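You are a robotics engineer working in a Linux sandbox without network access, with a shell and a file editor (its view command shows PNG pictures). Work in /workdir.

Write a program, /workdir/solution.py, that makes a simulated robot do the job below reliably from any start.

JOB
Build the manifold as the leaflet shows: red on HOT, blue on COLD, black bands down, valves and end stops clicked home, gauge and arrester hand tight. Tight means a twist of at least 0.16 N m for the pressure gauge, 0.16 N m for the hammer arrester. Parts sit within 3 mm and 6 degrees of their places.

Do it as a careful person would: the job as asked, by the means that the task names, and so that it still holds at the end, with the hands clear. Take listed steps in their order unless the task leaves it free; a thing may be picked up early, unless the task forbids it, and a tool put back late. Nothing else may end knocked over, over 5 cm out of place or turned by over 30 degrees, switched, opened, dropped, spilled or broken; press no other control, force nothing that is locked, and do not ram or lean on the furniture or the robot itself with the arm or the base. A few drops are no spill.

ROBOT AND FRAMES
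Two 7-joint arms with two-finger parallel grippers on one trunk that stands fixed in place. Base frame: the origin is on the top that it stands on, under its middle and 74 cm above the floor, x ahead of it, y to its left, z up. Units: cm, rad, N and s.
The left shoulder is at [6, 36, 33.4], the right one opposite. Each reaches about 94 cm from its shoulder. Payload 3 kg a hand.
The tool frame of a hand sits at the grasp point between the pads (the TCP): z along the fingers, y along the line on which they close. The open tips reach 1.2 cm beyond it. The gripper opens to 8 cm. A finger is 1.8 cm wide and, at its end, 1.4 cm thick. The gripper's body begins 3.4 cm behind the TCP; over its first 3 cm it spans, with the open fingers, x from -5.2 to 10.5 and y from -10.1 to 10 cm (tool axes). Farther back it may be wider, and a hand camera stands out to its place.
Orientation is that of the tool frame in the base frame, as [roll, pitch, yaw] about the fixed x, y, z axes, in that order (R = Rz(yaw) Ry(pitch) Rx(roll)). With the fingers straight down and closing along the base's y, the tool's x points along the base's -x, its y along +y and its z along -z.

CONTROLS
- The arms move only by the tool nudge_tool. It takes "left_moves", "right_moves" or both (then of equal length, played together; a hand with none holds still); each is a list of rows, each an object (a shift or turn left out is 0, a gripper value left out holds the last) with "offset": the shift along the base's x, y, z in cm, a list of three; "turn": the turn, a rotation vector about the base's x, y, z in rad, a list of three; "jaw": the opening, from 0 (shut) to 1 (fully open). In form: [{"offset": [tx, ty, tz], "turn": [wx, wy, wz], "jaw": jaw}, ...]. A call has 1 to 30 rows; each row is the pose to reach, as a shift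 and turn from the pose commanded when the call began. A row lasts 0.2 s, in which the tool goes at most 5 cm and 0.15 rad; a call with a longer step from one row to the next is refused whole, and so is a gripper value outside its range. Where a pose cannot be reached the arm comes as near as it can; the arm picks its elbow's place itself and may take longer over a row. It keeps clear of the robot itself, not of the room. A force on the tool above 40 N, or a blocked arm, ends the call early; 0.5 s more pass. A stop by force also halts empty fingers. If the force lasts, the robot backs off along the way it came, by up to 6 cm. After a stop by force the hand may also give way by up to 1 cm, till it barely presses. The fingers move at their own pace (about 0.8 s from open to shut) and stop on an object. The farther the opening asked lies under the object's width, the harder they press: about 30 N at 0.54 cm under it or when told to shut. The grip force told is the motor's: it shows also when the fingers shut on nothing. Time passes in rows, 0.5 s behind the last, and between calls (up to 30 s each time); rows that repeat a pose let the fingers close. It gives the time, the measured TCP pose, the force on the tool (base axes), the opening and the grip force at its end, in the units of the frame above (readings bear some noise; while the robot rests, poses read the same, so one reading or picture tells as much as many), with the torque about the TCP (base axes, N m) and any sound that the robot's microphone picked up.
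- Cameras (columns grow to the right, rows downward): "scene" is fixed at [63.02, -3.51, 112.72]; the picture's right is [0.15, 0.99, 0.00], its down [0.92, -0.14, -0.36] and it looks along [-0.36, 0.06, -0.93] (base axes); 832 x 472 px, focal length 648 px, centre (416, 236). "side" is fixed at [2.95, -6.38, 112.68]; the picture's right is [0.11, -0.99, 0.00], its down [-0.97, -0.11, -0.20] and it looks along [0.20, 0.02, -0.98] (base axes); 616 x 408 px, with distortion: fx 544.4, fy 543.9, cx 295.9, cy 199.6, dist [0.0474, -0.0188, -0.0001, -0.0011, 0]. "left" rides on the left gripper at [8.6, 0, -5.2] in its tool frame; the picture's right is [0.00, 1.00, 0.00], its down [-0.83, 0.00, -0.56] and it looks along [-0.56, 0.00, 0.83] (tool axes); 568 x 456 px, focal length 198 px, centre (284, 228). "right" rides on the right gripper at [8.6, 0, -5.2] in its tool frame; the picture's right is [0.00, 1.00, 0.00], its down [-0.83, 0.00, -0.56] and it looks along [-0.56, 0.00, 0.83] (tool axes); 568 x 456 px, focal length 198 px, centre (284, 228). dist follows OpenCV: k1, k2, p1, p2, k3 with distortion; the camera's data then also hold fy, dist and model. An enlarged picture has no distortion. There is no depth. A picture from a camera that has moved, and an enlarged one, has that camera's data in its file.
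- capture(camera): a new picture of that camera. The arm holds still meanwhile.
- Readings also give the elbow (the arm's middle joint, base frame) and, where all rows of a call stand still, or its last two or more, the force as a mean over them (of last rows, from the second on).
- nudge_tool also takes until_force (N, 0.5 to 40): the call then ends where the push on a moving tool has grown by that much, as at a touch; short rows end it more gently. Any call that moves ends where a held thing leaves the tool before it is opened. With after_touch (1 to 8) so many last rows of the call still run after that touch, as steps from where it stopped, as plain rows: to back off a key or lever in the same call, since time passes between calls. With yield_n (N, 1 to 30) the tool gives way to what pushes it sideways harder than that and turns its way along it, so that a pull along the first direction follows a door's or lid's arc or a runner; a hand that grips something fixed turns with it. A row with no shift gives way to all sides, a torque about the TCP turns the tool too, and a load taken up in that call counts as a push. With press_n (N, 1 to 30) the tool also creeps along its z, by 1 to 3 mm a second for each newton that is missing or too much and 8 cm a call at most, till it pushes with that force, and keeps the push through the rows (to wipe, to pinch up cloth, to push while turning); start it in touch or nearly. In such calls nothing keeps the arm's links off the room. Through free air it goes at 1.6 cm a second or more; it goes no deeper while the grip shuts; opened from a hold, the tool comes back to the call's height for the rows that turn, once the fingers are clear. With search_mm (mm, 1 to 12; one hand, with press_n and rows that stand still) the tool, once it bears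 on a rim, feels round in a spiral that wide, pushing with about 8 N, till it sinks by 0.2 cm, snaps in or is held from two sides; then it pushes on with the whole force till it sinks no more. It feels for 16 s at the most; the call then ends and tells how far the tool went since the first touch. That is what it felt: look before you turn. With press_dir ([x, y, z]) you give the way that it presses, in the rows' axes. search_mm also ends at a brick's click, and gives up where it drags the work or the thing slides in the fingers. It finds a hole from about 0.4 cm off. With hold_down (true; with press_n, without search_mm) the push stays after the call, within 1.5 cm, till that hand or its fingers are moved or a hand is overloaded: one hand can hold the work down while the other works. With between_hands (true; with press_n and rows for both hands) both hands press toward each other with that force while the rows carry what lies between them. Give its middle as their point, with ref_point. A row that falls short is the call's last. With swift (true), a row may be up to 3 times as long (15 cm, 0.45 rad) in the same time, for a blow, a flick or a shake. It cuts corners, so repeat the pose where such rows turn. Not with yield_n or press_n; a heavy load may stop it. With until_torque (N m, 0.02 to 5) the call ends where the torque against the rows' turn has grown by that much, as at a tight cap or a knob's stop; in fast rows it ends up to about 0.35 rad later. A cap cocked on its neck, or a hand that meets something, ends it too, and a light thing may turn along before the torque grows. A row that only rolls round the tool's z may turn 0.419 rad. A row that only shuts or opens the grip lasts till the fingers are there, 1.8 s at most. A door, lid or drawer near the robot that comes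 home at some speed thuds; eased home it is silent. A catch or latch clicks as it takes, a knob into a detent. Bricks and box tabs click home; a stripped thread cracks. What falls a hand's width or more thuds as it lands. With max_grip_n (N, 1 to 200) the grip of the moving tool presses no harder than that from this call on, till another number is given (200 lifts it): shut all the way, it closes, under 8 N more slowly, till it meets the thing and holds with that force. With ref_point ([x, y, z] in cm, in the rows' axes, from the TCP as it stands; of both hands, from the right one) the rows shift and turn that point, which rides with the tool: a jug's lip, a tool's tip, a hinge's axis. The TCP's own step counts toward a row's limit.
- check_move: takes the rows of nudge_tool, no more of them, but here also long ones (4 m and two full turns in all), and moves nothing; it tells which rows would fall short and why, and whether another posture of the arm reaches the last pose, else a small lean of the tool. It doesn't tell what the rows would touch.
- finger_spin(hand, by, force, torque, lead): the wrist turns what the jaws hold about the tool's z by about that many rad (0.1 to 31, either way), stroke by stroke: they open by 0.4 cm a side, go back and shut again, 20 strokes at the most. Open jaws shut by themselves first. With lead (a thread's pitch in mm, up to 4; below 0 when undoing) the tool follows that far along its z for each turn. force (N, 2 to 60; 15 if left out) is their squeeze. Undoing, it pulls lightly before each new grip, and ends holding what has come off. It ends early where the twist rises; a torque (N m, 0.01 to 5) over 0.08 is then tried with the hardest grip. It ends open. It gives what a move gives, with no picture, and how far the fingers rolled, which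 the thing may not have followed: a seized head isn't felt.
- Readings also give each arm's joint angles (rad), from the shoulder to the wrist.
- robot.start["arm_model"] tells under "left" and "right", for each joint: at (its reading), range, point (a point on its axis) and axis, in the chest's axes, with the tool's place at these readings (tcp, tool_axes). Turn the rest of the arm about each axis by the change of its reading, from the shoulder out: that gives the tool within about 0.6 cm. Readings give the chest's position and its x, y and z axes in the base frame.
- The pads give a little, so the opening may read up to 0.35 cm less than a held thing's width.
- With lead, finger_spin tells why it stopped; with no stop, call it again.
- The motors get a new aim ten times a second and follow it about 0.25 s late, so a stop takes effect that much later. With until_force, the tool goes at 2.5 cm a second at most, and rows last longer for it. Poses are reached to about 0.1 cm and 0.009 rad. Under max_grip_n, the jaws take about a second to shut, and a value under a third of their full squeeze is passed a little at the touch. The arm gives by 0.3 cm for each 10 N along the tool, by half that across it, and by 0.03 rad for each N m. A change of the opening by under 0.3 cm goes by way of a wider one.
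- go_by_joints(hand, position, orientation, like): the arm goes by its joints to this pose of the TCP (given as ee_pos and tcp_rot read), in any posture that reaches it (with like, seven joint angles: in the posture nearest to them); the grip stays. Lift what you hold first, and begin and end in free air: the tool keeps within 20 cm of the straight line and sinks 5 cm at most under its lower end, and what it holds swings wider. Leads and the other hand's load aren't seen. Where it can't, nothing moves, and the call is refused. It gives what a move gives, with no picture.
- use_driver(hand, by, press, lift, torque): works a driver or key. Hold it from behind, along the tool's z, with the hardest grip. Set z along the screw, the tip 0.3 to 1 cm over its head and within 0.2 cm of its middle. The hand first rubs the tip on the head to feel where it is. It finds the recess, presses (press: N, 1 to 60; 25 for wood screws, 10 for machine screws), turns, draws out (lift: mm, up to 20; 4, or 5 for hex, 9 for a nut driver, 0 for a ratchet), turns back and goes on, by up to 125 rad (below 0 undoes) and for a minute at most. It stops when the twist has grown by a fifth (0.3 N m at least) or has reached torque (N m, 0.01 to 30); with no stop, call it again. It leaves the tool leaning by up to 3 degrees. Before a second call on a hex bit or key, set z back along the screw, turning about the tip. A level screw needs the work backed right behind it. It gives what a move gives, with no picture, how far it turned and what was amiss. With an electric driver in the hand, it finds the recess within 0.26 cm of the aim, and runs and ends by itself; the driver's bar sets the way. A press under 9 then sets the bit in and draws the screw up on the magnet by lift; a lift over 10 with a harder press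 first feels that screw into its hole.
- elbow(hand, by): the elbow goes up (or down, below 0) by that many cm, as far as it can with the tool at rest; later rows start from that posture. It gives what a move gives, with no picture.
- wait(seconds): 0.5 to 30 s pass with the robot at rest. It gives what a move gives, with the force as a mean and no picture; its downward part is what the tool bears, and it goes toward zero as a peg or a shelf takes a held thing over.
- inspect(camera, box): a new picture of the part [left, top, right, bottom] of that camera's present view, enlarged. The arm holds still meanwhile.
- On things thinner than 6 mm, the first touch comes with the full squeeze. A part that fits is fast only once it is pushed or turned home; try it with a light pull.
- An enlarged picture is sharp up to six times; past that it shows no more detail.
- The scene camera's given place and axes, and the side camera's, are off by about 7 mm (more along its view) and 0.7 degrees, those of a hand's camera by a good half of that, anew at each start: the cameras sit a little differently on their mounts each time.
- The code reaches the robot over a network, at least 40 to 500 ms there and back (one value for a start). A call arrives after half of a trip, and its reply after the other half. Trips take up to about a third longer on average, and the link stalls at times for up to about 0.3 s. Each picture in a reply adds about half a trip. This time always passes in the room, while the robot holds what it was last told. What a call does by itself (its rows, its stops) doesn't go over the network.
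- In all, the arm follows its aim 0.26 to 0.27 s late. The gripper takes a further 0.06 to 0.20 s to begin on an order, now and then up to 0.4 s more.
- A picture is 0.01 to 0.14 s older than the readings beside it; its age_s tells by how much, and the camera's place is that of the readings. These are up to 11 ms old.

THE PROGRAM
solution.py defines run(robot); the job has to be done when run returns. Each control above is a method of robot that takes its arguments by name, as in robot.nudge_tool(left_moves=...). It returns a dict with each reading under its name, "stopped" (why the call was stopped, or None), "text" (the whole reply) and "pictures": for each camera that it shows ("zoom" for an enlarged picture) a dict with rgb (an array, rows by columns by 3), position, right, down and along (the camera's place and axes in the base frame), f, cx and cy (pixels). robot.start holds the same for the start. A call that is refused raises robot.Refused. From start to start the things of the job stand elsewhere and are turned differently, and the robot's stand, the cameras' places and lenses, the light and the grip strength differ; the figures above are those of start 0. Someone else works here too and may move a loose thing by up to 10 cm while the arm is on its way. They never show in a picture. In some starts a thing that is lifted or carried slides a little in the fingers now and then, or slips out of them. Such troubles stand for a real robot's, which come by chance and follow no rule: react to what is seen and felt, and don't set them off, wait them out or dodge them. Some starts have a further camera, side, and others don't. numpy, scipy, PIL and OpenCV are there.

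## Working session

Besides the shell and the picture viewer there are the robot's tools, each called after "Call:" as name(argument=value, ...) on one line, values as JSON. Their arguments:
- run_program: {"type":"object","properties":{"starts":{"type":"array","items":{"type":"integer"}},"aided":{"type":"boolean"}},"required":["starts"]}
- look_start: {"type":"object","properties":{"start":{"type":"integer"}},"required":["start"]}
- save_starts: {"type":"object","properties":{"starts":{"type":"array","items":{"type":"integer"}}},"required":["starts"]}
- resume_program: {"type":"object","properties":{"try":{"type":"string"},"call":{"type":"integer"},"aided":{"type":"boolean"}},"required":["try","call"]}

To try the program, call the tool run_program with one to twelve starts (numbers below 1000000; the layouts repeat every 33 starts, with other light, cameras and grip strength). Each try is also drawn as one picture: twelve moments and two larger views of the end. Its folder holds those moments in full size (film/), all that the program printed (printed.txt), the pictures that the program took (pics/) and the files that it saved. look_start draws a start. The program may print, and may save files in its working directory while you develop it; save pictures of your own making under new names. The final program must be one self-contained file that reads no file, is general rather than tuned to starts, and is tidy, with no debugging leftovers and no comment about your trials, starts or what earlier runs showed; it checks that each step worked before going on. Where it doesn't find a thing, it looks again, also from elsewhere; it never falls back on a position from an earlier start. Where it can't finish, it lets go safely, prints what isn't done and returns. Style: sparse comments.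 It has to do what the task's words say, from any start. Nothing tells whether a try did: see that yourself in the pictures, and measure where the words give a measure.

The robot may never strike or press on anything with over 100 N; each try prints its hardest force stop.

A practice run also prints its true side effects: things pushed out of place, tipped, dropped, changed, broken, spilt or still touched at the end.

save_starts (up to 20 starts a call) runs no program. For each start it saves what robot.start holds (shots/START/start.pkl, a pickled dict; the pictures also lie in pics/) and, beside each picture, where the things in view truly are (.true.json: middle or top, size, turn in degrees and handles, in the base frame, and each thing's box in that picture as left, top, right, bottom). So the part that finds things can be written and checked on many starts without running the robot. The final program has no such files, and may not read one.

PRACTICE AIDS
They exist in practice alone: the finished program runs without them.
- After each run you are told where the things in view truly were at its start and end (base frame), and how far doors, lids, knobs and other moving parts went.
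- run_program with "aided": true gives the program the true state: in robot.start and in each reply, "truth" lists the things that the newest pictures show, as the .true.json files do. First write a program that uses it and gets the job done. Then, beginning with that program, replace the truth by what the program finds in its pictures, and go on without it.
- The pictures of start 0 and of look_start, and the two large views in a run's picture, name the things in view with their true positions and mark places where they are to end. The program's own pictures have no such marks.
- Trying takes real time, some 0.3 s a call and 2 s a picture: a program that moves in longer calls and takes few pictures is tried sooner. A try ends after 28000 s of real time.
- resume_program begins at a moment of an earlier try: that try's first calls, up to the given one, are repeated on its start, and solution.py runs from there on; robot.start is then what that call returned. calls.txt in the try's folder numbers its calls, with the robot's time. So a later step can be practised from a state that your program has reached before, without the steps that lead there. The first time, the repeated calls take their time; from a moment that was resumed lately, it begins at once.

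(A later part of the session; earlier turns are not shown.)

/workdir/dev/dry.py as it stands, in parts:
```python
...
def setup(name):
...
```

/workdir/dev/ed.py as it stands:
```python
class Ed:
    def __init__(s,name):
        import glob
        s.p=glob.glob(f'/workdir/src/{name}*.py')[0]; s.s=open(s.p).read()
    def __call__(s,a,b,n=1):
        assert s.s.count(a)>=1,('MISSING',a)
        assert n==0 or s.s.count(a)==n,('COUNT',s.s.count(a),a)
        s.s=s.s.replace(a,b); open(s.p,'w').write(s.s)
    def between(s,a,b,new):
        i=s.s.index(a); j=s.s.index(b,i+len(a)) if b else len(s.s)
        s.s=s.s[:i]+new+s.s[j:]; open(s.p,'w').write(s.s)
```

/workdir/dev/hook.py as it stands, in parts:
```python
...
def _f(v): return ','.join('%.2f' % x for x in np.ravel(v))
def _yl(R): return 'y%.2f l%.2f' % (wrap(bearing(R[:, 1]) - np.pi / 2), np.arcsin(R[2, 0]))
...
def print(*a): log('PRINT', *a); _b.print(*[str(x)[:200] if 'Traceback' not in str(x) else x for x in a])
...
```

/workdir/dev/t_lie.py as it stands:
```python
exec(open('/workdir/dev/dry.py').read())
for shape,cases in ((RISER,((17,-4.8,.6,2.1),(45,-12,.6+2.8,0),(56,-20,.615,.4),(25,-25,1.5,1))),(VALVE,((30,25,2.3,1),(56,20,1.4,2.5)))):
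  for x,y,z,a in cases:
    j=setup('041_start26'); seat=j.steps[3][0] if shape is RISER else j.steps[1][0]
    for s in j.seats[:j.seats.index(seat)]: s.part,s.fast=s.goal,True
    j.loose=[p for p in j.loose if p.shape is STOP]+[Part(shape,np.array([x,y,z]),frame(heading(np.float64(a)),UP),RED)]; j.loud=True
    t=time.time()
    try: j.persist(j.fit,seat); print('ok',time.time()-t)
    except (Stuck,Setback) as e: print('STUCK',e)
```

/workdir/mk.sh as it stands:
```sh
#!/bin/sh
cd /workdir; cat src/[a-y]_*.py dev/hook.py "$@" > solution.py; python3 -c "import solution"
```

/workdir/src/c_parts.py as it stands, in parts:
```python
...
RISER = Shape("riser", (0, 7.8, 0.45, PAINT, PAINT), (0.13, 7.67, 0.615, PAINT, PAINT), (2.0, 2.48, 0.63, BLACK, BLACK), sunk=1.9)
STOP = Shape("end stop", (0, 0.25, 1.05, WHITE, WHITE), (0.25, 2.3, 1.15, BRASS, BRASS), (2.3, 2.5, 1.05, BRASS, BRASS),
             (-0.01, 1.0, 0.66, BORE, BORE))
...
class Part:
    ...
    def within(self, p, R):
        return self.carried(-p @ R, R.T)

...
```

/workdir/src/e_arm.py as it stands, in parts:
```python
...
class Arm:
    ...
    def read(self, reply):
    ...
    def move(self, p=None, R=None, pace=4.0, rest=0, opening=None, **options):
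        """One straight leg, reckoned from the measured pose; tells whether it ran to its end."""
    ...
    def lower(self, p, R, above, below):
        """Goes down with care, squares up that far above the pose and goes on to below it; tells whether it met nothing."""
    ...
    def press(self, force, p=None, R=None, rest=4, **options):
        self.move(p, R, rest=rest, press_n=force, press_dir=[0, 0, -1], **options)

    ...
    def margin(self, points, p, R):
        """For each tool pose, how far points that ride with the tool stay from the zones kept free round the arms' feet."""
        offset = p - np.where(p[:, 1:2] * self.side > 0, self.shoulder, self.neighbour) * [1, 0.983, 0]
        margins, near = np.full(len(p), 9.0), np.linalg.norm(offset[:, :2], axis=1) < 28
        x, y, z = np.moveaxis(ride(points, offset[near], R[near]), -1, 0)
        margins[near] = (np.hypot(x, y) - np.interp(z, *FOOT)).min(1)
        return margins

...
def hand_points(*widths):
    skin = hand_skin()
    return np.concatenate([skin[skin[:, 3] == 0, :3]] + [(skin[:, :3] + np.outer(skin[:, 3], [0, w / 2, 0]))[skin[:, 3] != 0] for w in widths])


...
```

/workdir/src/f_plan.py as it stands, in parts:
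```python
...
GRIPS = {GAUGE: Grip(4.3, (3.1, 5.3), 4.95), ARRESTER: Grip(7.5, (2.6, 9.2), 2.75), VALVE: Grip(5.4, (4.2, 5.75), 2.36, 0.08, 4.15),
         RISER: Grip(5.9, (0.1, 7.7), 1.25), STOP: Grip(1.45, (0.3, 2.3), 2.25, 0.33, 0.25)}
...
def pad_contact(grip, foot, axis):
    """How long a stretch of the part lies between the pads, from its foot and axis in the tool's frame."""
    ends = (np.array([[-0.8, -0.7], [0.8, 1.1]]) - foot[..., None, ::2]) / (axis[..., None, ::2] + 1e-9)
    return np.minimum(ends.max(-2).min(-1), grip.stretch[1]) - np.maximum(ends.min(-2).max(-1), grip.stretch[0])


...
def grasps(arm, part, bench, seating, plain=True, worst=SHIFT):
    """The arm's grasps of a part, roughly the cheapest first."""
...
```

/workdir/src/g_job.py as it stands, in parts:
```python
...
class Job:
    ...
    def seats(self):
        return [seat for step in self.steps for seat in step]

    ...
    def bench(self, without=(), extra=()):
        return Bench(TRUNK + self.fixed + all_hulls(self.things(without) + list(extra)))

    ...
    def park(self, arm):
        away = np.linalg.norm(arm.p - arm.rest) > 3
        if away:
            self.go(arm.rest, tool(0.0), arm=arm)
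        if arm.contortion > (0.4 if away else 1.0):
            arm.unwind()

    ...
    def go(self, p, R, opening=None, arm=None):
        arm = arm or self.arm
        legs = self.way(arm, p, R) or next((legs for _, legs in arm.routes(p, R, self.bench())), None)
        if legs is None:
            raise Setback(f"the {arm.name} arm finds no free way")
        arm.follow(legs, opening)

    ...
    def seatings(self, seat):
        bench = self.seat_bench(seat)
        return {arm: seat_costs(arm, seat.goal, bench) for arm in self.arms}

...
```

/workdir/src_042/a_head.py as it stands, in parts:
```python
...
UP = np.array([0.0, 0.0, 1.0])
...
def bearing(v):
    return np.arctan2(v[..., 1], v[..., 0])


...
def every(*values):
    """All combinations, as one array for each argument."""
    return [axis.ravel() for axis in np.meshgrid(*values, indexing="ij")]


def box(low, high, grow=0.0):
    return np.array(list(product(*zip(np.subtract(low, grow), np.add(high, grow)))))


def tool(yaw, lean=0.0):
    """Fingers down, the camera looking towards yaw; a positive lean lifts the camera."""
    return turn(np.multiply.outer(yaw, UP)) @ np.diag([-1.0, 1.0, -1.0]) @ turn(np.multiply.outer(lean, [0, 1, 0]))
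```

```bash
cd /workdir && python3 - <<'E'
exec(open('/workdir/dev/ed.py').read())
e=Ed('f_')
e('stands = (np.abs(standing) < 1.3) &','stands = (np.abs(standing) < 1.0) &')
e('leans = leans[np.abs(leans) < 1.35]','leans = leans[np.abs(leans) < 1.1]')
e('''        if plain:
            return every(bearing(axis) + [0, np.pi], leans, [0, -0.3, -0.6], 0, [0, 0.35], height)
''','''        if plain:
            shifts, height = ([0.7, 1.0], [height, height + 1.4]) if part.shape is RISER else ([0, 0.35], height)
            return every(bearing(axis) + [0, np.pi], leans, [0, -0.3, -0.6], 0, shifts, height)
''')
E
sed -i 's/(56,-20,.615,.4)/(56,-30,.615,.4)/' dev/t_lie.py
cat > dev/t_23.py <<'E'
exec(open('/workdir/dev/dry.py').read())
for n in ('041_start23','041_start21'):
    j=setup(n); seat=j.seats[-1]; a=j.arms[1]
    p=min((p for p in j.loose if p.shape is STOP),key=lambda p:p.p[0]); j.loose=[p]; print(p.p)
    t=time.time(); gs=list(islice(grasps(a,p,j.bench([p]),j.seatings(seat)[a],False),4000)); print(len(gs),time.time()-t)
    mg=[a.margin(hand_points(g.opening,2.25),g.p[None],g.R[None])[0] for g in gs]
    for k in list(range(4))+list(np.argsort(mg)[::-1][:6]):
        g=gs[k]; h=p.within(g.p,g.R); print(k,'%.1f'%g.cost,yl(g.R),g.p.round(2),'y%.1f'%h.p[1],'mg %.2f'%mg[k],'contact %.2f'%pad_contact(GRIPS[STOP],h.p,h.R[:,2]))
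E
timeout 250 python3 dev/t_23.py > /tmp/d1.txt & timeout 500 python3 dev/t_lie.py 2>&1 | cut -c1-200 | uniq; wait; cat /tmp/d1.txt
```

```text
   ris(15.0,-1.4,0.6 ax -0.5,0.9,0.0) r 21.1 (2.1, 0.05) -4.0,-0.0,0.8 mg 9.00 -> put 65.5,-34.0,0.6 0.5,-0.9,0.0 (-1.05, 0.05)
   ris(65.5,-34.0,0.6 ax 0.5,-0.9,0.0) r 10.7 (-1.05, 0.5) -0.3,-0.0,1.0 mg 9.00 -> in riser 1 on HOT (2.27, -1.07)
ok 14.137314081192017
   ris(48.9,-12.0,3.4 ax 1.0,0.0,0.0) r 9.3 (0.0, 0.5) 0.7,0.0,1.0 mg 9.00 -> in riser 1 on HOT (2.27, -1.07)
ok 7.424665212631226
   ris(59.6,-28.5,0.6 ax 0.9,0.4,0.0) r 21.4 (0.4, 0.0) -2.7,0.0,1.0 mg 9.00 -> put 65.5,-34.0,0.6 0.5,-0.9,-0.0 (-1.05, 0.0)
   ris(65.5,-34.0,0.6 ax 0.5,-0.9,-0.0) r 10.7 (-1.05, 0.5) -0.3,-0.0,1.0 mg 9.00 -> in riser 1 on HOT (2.27, -1.07)
ok 16.50771975517273
   ris(27.1,-21.7,1.5 ax 0.5,0.8,0.0) r 22.0 (1.0, 0.2) 0.0,-0.0,1.0 mg 7.71 -> put 65.5,-30.0,0.6 0.5,-0.9,-0.0 (-1.05, 0.2)
   ris(65.5,-30.0,0.6 ax 0.5,-0.9,-0.0) r 10.7 (-1.05, 0.5) -0.3,0.0,1.0 mg 9.00 -> in riser 1 on HOT (2.27, -1.07)
ok 15.052343130111694
   val(31.6,27.5,2.3 ax 0.5,0.8,0.0) l 11.1 (1.0, 0.8) -0.1,-0.0,0.2 mg 9.01 -> put 33.5,28.0,3.9  (-2.62, -0.77)
   val(33.5,28.0,3.9) l 2.1 (1.05, 0.6) -0.1,0.0,0.2 mg 9.00 -> in valve 1 on HOT (-2.62, 0.6)
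ok 3.3429315090179443
   val(53.6,21.8,1.4 ax -0.8,0.6,0.0) l 21.9 (-0.64, 0.05) 0.2,-0.0,1.0 mg 9.00 -> put 37.5,26.0,2.3 0.7,0.7,-0.0 (-2.36, -0.0)
   val(37.5,26.0,2.3 ax 0.7,0.7,-0.0) l 11.1 (0.79, 0.8) -0.1,0.0,0.2 mg 9.00 -> put 37.5,32.0,3.9  (-1.83, -0.77)
   val(37.5,32.0,3.9) l 1.6 (-2.62, 0.0) -0.0,-0.0,0.0 mg 9.00 -> in valve 1 on HOT (-0.78, -0.0)
ok 9.107932806015015
[ 14.931 -22.581   0.   ]
919 2.0398285388946533
0 2.7 (1.31, 0.75) [ 14.93 -22.58   1.74] y0.0 mg 1.48 contact 1.73
1 2.7 (1.22, 0.75) [ 14.93 -22.58   1.74] y0.0 mg 1.46 contact 1.73
2 2.7 (1.13, 0.75) [ 14.93 -22.58   1.74] y0.0 mg 1.51 contact 1.73
3 2.7 (1.05, 0.75) [ 14.93 -22.58   1.74] y0.0 mg 1.63 contact 1.73
795 12.8 (1.4, 0.9) [ 17.14 -22.73   2.53] y2.2 mg 4.18 contact 0.98
791 12.7 (0.52, 0.9) [ 14.04 -20.56   2.53] y-2.2 mg 4.17 contact 0.98
790 12.7 (0.61, 0.9) [ 13.87 -20.64   2.53] y-2.2 mg 4.08 contact 0.98
803 13.4 (1.31, 0.9) [ 17.12 -22.92   2.53] y2.2 mg 4.07 contact 0.98
762 12.4 (0.52, 0.9) [ 13.8  -20.7    2.31] y-2.2 mg 4.06 contact 0.98
794 12.8 (1.48, 0.9) [ 17.15 -22.54   2.53] y2.2 mg 3.92 contact 0.98
[ 17.176 -37.155   0.   ]
121 2.103473424911499
0 25.2 (0.4, 0.8) [ 18.97 -39.11   2.6 ] y2.5 mg 0.26 contact 0.35
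1 25.6 (-0.6, 0.84) [ 19.22 -35.53   2.74] y-2.5 mg 0.23 contact 0.35
2 25.7 (0.4, 0.76) [ 18.95 -39.12   2.29] y2.5 mg 0.15 contact 0.70
3 25.9 (0.4, 0.84) [ 18.66 -38.7    2.74] y2.0 mg 0.07 contact 0.35
0 25.2 (0.4, 0.8) [ 18.97 -39.11   2.6 ] y2.5 mg 0.26 contact 0.35
4 25.9 (0.4, 0.76) [ 19.11 -39.05   2.47] y2.5 mg 0.25 contact 0.35
1 25.6 (-0.6, 0.84) [ 19.22 -35.53   2.74] y-2.5 mg 0.23 contact 0.35
6 26.0 (-0.73, 0.8) [ 19.51 -35.88   2.6 ] y-2.5 mg 0.21 contact 0.35
7 26.1 (0.27, 0.84) [ 18.59 -39.35   2.74] y2.5 mg 0.17 contact 0.35
9 26.4 (0.4, 0.84) [ 18.85 -39.16   2.74] y2.5 mg 0.15 contact 0.35
```

```bash
cd /workdir && sed -i 's/key=lambda p:p.p\[0\])/key=lambda p:np.hypot(p.p[0]-6,p.p[1]+36))/; s/j.loose=\[p\]; //' dev/t_23.py && timeout 250 python3 dev/t_23.py | head -12; grep -h "end stop" runs/041_start23/*.json 2>/dev/null | head -3; ls runs/041_start23; grep -n "tru" runs/041_start23/printed.txt | head -3
```

```text
[ 16.853 -35.823   0.   ]
11 2.2819154262542725
0 30.4 (0.52, 0.8) [ 18.87 -37.55   2.6 ] y2.5 mg -0.18 contact 0.35
1 30.8 (-0.48, 0.84) [ 18.69 -33.96   2.74] y-2.5 mg -0.21 contact 0.35
2 31.1 (-0.61, 0.8) [ 19.02 -34.28   2.6 ] y-2.5 mg -0.22 contact 0.35
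3 31.1 (-0.61, 0.8) [ 18.73 -34.69   2.6 ] y-2.0 mg -0.34 contact 0.35
0 30.4 (0.52, 0.8) [ 18.87 -37.55   2.6 ] y2.5 mg -0.18 contact 0.35
1 30.8 (-0.48, 0.84) [ 18.69 -33.96   2.74] y-2.5 mg -0.21 contact 0.35
2 31.1 (-0.61, 0.8) [ 19.02 -34.28   2.6 ] y-2.5 mg -0.22 contact 0.35
4 31.1 (0.39, 0.84) [ 18.52 -37.84   2.74] y2.5 mg -0.25 contact 0.35
7 31.7 (0.52, 0.84) [ 18.75 -37.62   2.74] y2.5 mg -0.29 contact 0.35
8 32.3 (-0.61, 0.84) [ 18.91 -34.21   2.74] y-2.5 mg -0.33 contact 0.35
calls.txt
film
film.png
log.txt
pics
printed.txt
solution.py
views.pkl
```

```bash
cd /workdir && cat > dev/x_touch.py <<'E'
def run(robot):
    job = Job(robot); arm = job.arms[1]; job.park(job.arms[0])
    job.go(np.array([63., -39, 27]), tool(1.57, 0), 5.0, arm=arm)
    for lean in (0, .5, .7, .8, .9, 1.0, 1.1, -.3, -.5, -.7, -.9):
        R = tool(1.57, lean); y = -39 if lean >= 0 else -29
        model = -(hand_points(5.0) @ R.T)[:, 2].min()
        arm.move(np.array([63., y, 12]), R)
        arm.move(np.array([63., y, model + .6]), R, rest=2)
        arm.lower(np.array([63., y, model]), R, 0.4, 2.0)
        arm.press(1.5)
        _b.print(lean, 'model %.2f' % model, 'z %.2f' % arm.p[2], _yl(arm.R), _f(arm.force - arm.zero), _f(arm.moment))
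        arm.move(arm.p + UP * 8)
E
./mk.sh dev/x_touch.py
```

```text
(no output)
```

Call:
run_program(starts=[23], aided=true)

```text
start 23: the program crashed; ended at 28 s after 18 calls; force stops 0; side effects: none; picture: runs/043_start23/film.png
truly, at the start (base frame, cm): red riser pipe middle [50.0, -39.5, 4.8], turned -90.0 degrees; blue riser pipe middle [50.0, -32.5, 4.8], turned -90.0 degrees; blue riser pipe middle [50.0, -25.5, 4.8], turned -90.0 degrees; red riser pipe middle [42.5, -39.5, 4.8], turned -90.0 degrees; blue riser pipe middle [42.5, -32.5, 4.8], turned -90.0 degrees; red riser pipe middle [42.5, -25.5, 4.8], turned -90.0 degrees; red stop valve middle [27.6, 34.5, 3.9], turned 107.0 degrees; blue stop valve middle [26.2, 24.7, 3.9], turned 33.0 degrees; blue stop valve middle [28.2, 17.9, 3.9], turned 121.0 degrees; red stop valve middle [37.3, 36.0, 3.9], turned -154.0 degrees; blue stop valve middle [39.3, 27.9, 3.9], turned -82.0 degrees; red stop valve middle [36.0, 20.0, 3.9], turned -90.0 degrees; push-fit end stop middle [14.9, -22.6, 1.3], turned 100.0 degrees; push-fit end stop middle [29.3, -33.1, 2.2], turned 105.0 degrees; push-fit end stop middle [16.8, -35.8, 1.3], turned -54.0 degrees; push-fit end stop middle [36.0, -26.7, 2.2], turned -69.0 degrees
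truly, at the end (base frame, cm): red riser pipe middle [50.0, -39.5, 4.8], turned -90.0 degrees; blue riser pipe middle [50.0, -32.5, 4.8], turned -90.0 degrees; blue riser pipe middle [50.0, -25.5, 4.8], turned -90.0 degrees; red riser pipe middle [42.5, -39.5, 4.8], turned -90.0 degrees; blue riser pipe middle [42.5, -32.5, 4.8], turned -90.0 degrees; red riser pipe middle [42.5, -25.5, 4.8], turned -90.0 degrees; red stop valve middle [27.6, 34.5, 3.9], turned 107.0 degrees; blue stop valve middle [26.2, 24.7, 3.9], turned 33.0 degrees; blue stop valve middle [28.2, 17.9, 3.9], turned 121.0 degrees; red stop valve middle [37.3, 36.0, 3.9], turned -154.0 degrees; blue stop valve middle [39.3, 27.9, 3.9], turned -82.0 degrees; red stop valve middle [36.0, 20.0, 3.9], turned -90.0 degrees; push-fit end stop middle [14.9, -22.6, 1.3], turned 100.0 degrees; push-fit end stop middle [29.3, -33.1, 2.2], turned 105.0 degrees; push-fit end stop middle [16.8, -35.8, 1.3], turned -54.0 degrees; push-fit end stop middle [36.0, -26.7, 2.2], turned -69.0 degrees
Traceback (most recent call last):
  File "solution.py", line 1940, in run
    arm.lower(np.array([63., y, model]), R, 0.4, 2.0)
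    ~~~~~~~~~^^^^^^^^^^^^^^^^^^^^^^^^^^^^^^^^^^^^^^^^
  File "solution.py", line 1861, in g
    if after: after(self, r, *a, **k)
              ~~~~~^^^^^^^^^^^^^^^^^^
  File "solution.py", line 1896, in <lambda>
    _wrap(Arm, 'lower', after=lambda s, r, *a: r or log('  touch', _f(s.load.p), 'F', _f(s.force - s.zero)))
                                                                      ^^^^^^
  File "solution.py", line 851, in load
    return self.held.carried(self.p, self.R)
           ^^^^^^^^^^^^^^^^^
AttributeError: 'NoneType' object has no attribute 'carried'
```

```bash
cd /workdir && sed -i "s/r or log('  touch', _f(s.load.p)/r or log('  touch', _f(s.load.p if s.held else s.p)/" dev/hook.py && sed -i 's/63\./64./g' dev/x_touch.py && ./mk.sh dev/x_touch.py
```

```text
(no output)
```

Call:
run_program(starts=[23], aided=true)

```text
start 23: the program ran to its end; ended at 171 s after 113 calls; force stops 0; side effects: none; picture: runs/044_start23/film.png
truly, at the start (base frame, cm): red riser pipe middle [50.0, -39.5, 4.8], turned -90.0 degrees; blue riser pipe middle [50.0, -32.5, 4.8], turned -90.0 degrees; blue riser pipe middle [50.0, -25.5, 4.8], turned -90.0 degrees; red riser pipe middle [42.5, -39.5, 4.8], turned -90.0 degrees; blue riser pipe middle [42.5, -32.5, 4.8], turned -90.0 degrees; red riser pipe middle [42.5, -25.5, 4.8], turned -90.0 degrees; red stop valve middle [27.6, 34.5, 3.9], turned 107.0 degrees; blue stop valve middle [26.2, 24.7, 3.9], turned 33.0 degrees; blue stop valve middle [28.2, 17.9, 3.9], turned 121.0 degrees; red stop valve middle [37.3, 36.0, 3.9], turned -154.0 degrees; blue stop valve middle [39.3, 27.9, 3.9], turned -82.0 degrees; red stop valve middle [36.0, 20.0, 3.9], turned -90.0 degrees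; push-fit end stop middle [14.9, -22.6, 1.3], turned 100.0 degrees; push-fit end stop middle [29.3, -33.1, 2.2], turned 105.0 degrees; push-fit end stop middle [16.8, -35.8, 1.3], turned -54.0 degrees; push-fit end stop middle [36.0, -26.7, 2.2], turned -69.0 degrees
truly, at the end (base frame, cm): red riser pipe middle [50.0, -39.5, 4.8], turned -90.0 degrees; blue riser pipe middle [50.0, -32.5, 4.8], turned -90.0 degrees; blue riser pipe middle [50.0, -25.5, 4.8], turned -90.0 degrees; red riser pipe middle [42.5, -39.5, 4.8], turned -90.0 degrees; blue riser pipe middle [42.5, -32.5, 4.8], turned -90.0 degrees; red riser pipe middle [42.5, -25.5, 4.8], turned -90.0 degrees; red stop valve middle [27.6, 34.5, 3.9], turned 107.0 degrees; blue stop valve middle [26.2, 24.7, 3.9], turned 33.0 degrees; blue stop valve middle [28.2, 17.9, 3.9], turned 121.0 degrees; red stop valve middle [37.3, 36.0, 3.9], turned -154.0 degrees; blue stop valve middle [39.3, 27.9, 3.9], turned -82.0 degrees; red stop valve middle [36.0, 20.0, 3.9], turned -90.0 degrees; push-fit end stop middle [14.9, -22.6, 1.3], turned 100.0 degrees; push-fit end stop middle [29.3, -33.1, 2.2], turned 105.0 degrees; push-fit end stop middle [16.8, -35.8, 1.3], turned -54.0 degrees; push-fit end stop middle [36.0, -26.7, 2.2], turned -69.0 degrees
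0 model 1.20 z 1.23 y1.57 l0.00 -0.96,-0.24,1.81 -0.01,-0.07,-0.02
0.5 model 1.48 z 1.52 y1.58 l0.50 -0.13,0.16,2.08 0.04,-0.02,0.01
0.7 model 1.50 z 1.54 y1.57 l0.70 0.02,-0.24,1.33 -0.01,0.04,0.03
0.8 model 1.48 z 1.51 y1.57 l0.81 -0.23,-0.67,1.67 0.03,-0.02,-0.01
0.9 model 2.04 z 1.46 y1.57 l0.90 -0.45,-0.28,1.69 -0.02,0.01,0.01
1.0 model 2.62 z 1.89 y1.57 l0.99 -0.33,0.30,2.50 0.17,-0.02,0.05
1.1 model 3.18 z 2.56 y1.57 l1.10 -1.01,0.17,1.41 0.05,-0.02,0.02
-0.3 model 1.41 z 1.46 y1.57 l-0.30 -0.21,-0.01,1.77 0.00,-0.02,-0.01
-0.5 model 2.19 z 1.74 y1.57 l-0.51 0.60,0.34,1.60 -0.06,0.07,-0.03
-0.7 model 4.36 z 2.36 y1.57 l-0.69 -0.38,0.86,1.58 -0.39,0.07,-0.09
-0.9 model 6.35 z 4.42 y1.57 l-0.90 -0.23,0.07,1.40 -0.12,0.01,-0.03
```

```bash
cd /workdir && python3 - <<'E'
exec(open('/workdir/dev/ed.py').read())
e=Ed('b_')
e('''box([-5.3, -1.6, -8.5], [10.8, 1.6, -3.4], grow),
            box([-4.0''','''box([-3.6, -1.6, -8.5], [10.8, 1.6, -3.4], grow),
            box([-5.3, -1.6, -8.5], [-3.6, 1.6, -4.45], grow), box([-4.0''')
e('''box([-4.0, -9.5, -17], [4.0, 9.5, -12], grow), box([-4.5''','''box([-4.0, -9.5, -17], [4.0, 9.5, -12], grow),
            box([-4.5''')
e=Ed('e_'); e('1.5 if k < 7 else','1.5 if k < 8 else')
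e=Ed('f_'); e('[10.8, -3.4], [-5.3, -3.4]]','[10.8, -3.4], [-5.3, -4.45]]')
E
timeout 250 python3 dev/t_23.py
```

```text
[ 16.853 -35.823   0.   ]
256 2.719653606414795
0 19.1 (0.39, 0.92) [ 18.07 -37.48   2.7 ] y2.0 mg -0.18 contact 0.77
1 19.2 (-0.48, 0.88) [ 18.39 -33.8    2.38] y-2.5 mg -0.16 contact 1.14
2 19.3 (0.39, 0.88) [ 18.2  -37.97   2.38] y2.5 mg -0.20 contact 1.14
3 19.7 (-0.48, 0.92) [ 18.22 -34.28   2.7 ] y-2.0 mg -0.22 contact 0.77
26 24.7 (0.39, 0.88) [ 18.85 -37.7    2.31] y2.5 mg 0.33 contact 0.36
45 24.8 (-0.48, 0.88) [ 18.87 -34.06   2.5 ] y-2.5 mg 0.25 contact 0.36
48 25.0 (0.39, 0.88) [ 18.7  -37.76   2.51] y2.5 mg 0.21 contact 0.36
27 25.0 (0.39, 0.92) [ 18.59 -37.81   2.65] y2.5 mg 0.21 contact 0.36
50 25.3 (-0.36, 0.92) [ 18.52 -33.78   2.65] y-2.5 mg 0.18 contact 0.36
30 25.5 (-0.48, 0.92) [ 18.76 -34.     2.65] y-2.5 mg 0.18 contact 0.36
[ 17.176 -37.155   0.   ]
762 3.3703181743621826
0 14.0 (0.27, 0.92) [ 18.19 -38.95   2.7 ] y2.0 mg 0.26 contact 0.77
1 14.3 (0.4, 0.84) [ 18.62 -38.72   2.04] y2.0 mg 0.18 contact 1.10
2 14.9 (0.4, 0.8) [ 18.64 -39.25   1.9 ] y2.5 mg 0.18 contact 1.43
3 15.0 (0.27, 0.92) [ 18.32 -39.43   2.7 ] y2.5 mg 0.31 contact 0.77
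268 23.8 (0.27, 0.88) [ 18.78 -39.3    2.5 ] y2.5 mg 0.64 contact 0.36
343 24.6 (0.4, 0.84) [ 19.16 -39.03   2.37] y2.5 mg 0.57 contact 0.35
275 24.0 (0.27, 0.88) [ 18.62 -39.34   2.7 ] y2.5 mg 0.52 contact 0.36
346 24.8 (0.02, 0.96) [ 17.83 -39.64   3.01] y2.5 mg 0.52 contact 0.36
291 24.4 (0.4, 0.8) [ 19.13 -39.05   2.07] y2.5 mg 0.51 contact 0.56
363 25.0 (0.4, 0.8) [ 19.13 -39.04   2.42] y2.5 mg 0.49 contact 0.35
```

```bash
cd /workdir && ./mk.sh && (timeout 280 python3 dev/dry.py 041_start21 041_start22 > /tmp/d1.txt 2>&1 &  timeout 280 python3 dev/dry.py 041_start18 041_start28 > /tmp/d2.txt 2>&1; wait); cat /tmp/d1.txt /tmp/d2.txt
```

```text
   end(17.2,-37.2,1.2) r 18.4 (0.4, 0.76) 0.3,2.5,0.7 mg 0.04 -> in end stop 3 on COLD (-0.59, 0.76)
041_start21 ok 320 calls 35 s
   end(13.4,-17.0,1.0 ax -1.0,-0.0,-0.0) r 25.3 (0.04, 0.6) -0.2,0.0,0.8 mg 1.68 -> put 56.5,-34.0,1.1 0.7,-0.7,-0.0 (2.36, 0.39)
   gau(42.0,26.5,3.6) l 1.8 (-1.05, 0.0) 0.0,0.0,0.0 mg 9.00 -> in gauge on COLD (-1.34, 0.0)
   end(56.5,-34.0,1.1 ax 0.7,-0.7,-0.0) r 6.3 (-0.79, 0.85) -0.4,0.0,0.2 mg 9.00 -> in end stop 3 on COLD (2.36, -0.72)
041_start22 ok 337 calls 32 s
   end(49.6,-6.0,2.1) r 6.7 (2.62, 0.45) 0.4,-0.0,0.9 mg 9.00 -> put 58.5,-32.0,1.2  (-0.26, 0.45)
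   gau(46.5,29.1,3.6) l 1.8 (-0.96, 0.0) 0.0,0.0,0.0 mg 9.00 -> in gauge on COLD (-1.25, 0.0)
   arr(56.1,38.0,1.2 ax 1.0,-0.0,-0.0) l 14.6 (-0.04, 0.55) -3.4,0.6,-1.1 mg 9.00 -> in arrester on HOT (-1.74, -1.06)
   end(14.2,-21.6,1.1 ax -1.0,-0.0,0.0) r 24.5 (0.05, 0.75) -0.2,0.0,0.5 mg 0.23 -> put 56.5,-34.0,1.1 0.7,-0.7,-0.0 (2.36, 0.41)
   end(56.5,-34.0,1.1 ax 0.7,-0.7,-0.0) r 6.3 (-0.79, 0.85) -0.4,0.0,0.2 mg 9.00 -> in end stop 3 on COLD (2.38, -0.72)
041_start18 ok 364 calls 42 s
   end(18.6,-32.5,1.1 ax -1.0,-0.0,-0.0) r 32.1 (0.01, 0.8) -0.2,-2.2,0.8 mg 0.13 -> put 29.4,-34.0,2.0 0.0,-1.0,-0.0 (1.57, 0.85)
   end(29.4,-34.0,2.0 ax 0.0,-1.0,-0.0) r 6.6 (-1.57, 0.9) -0.4,0.0,0.2 mg 3.01 -> in end stop 3 on COLD (2.0, -0.67)
041_start28 ok 335 calls 28 s
```

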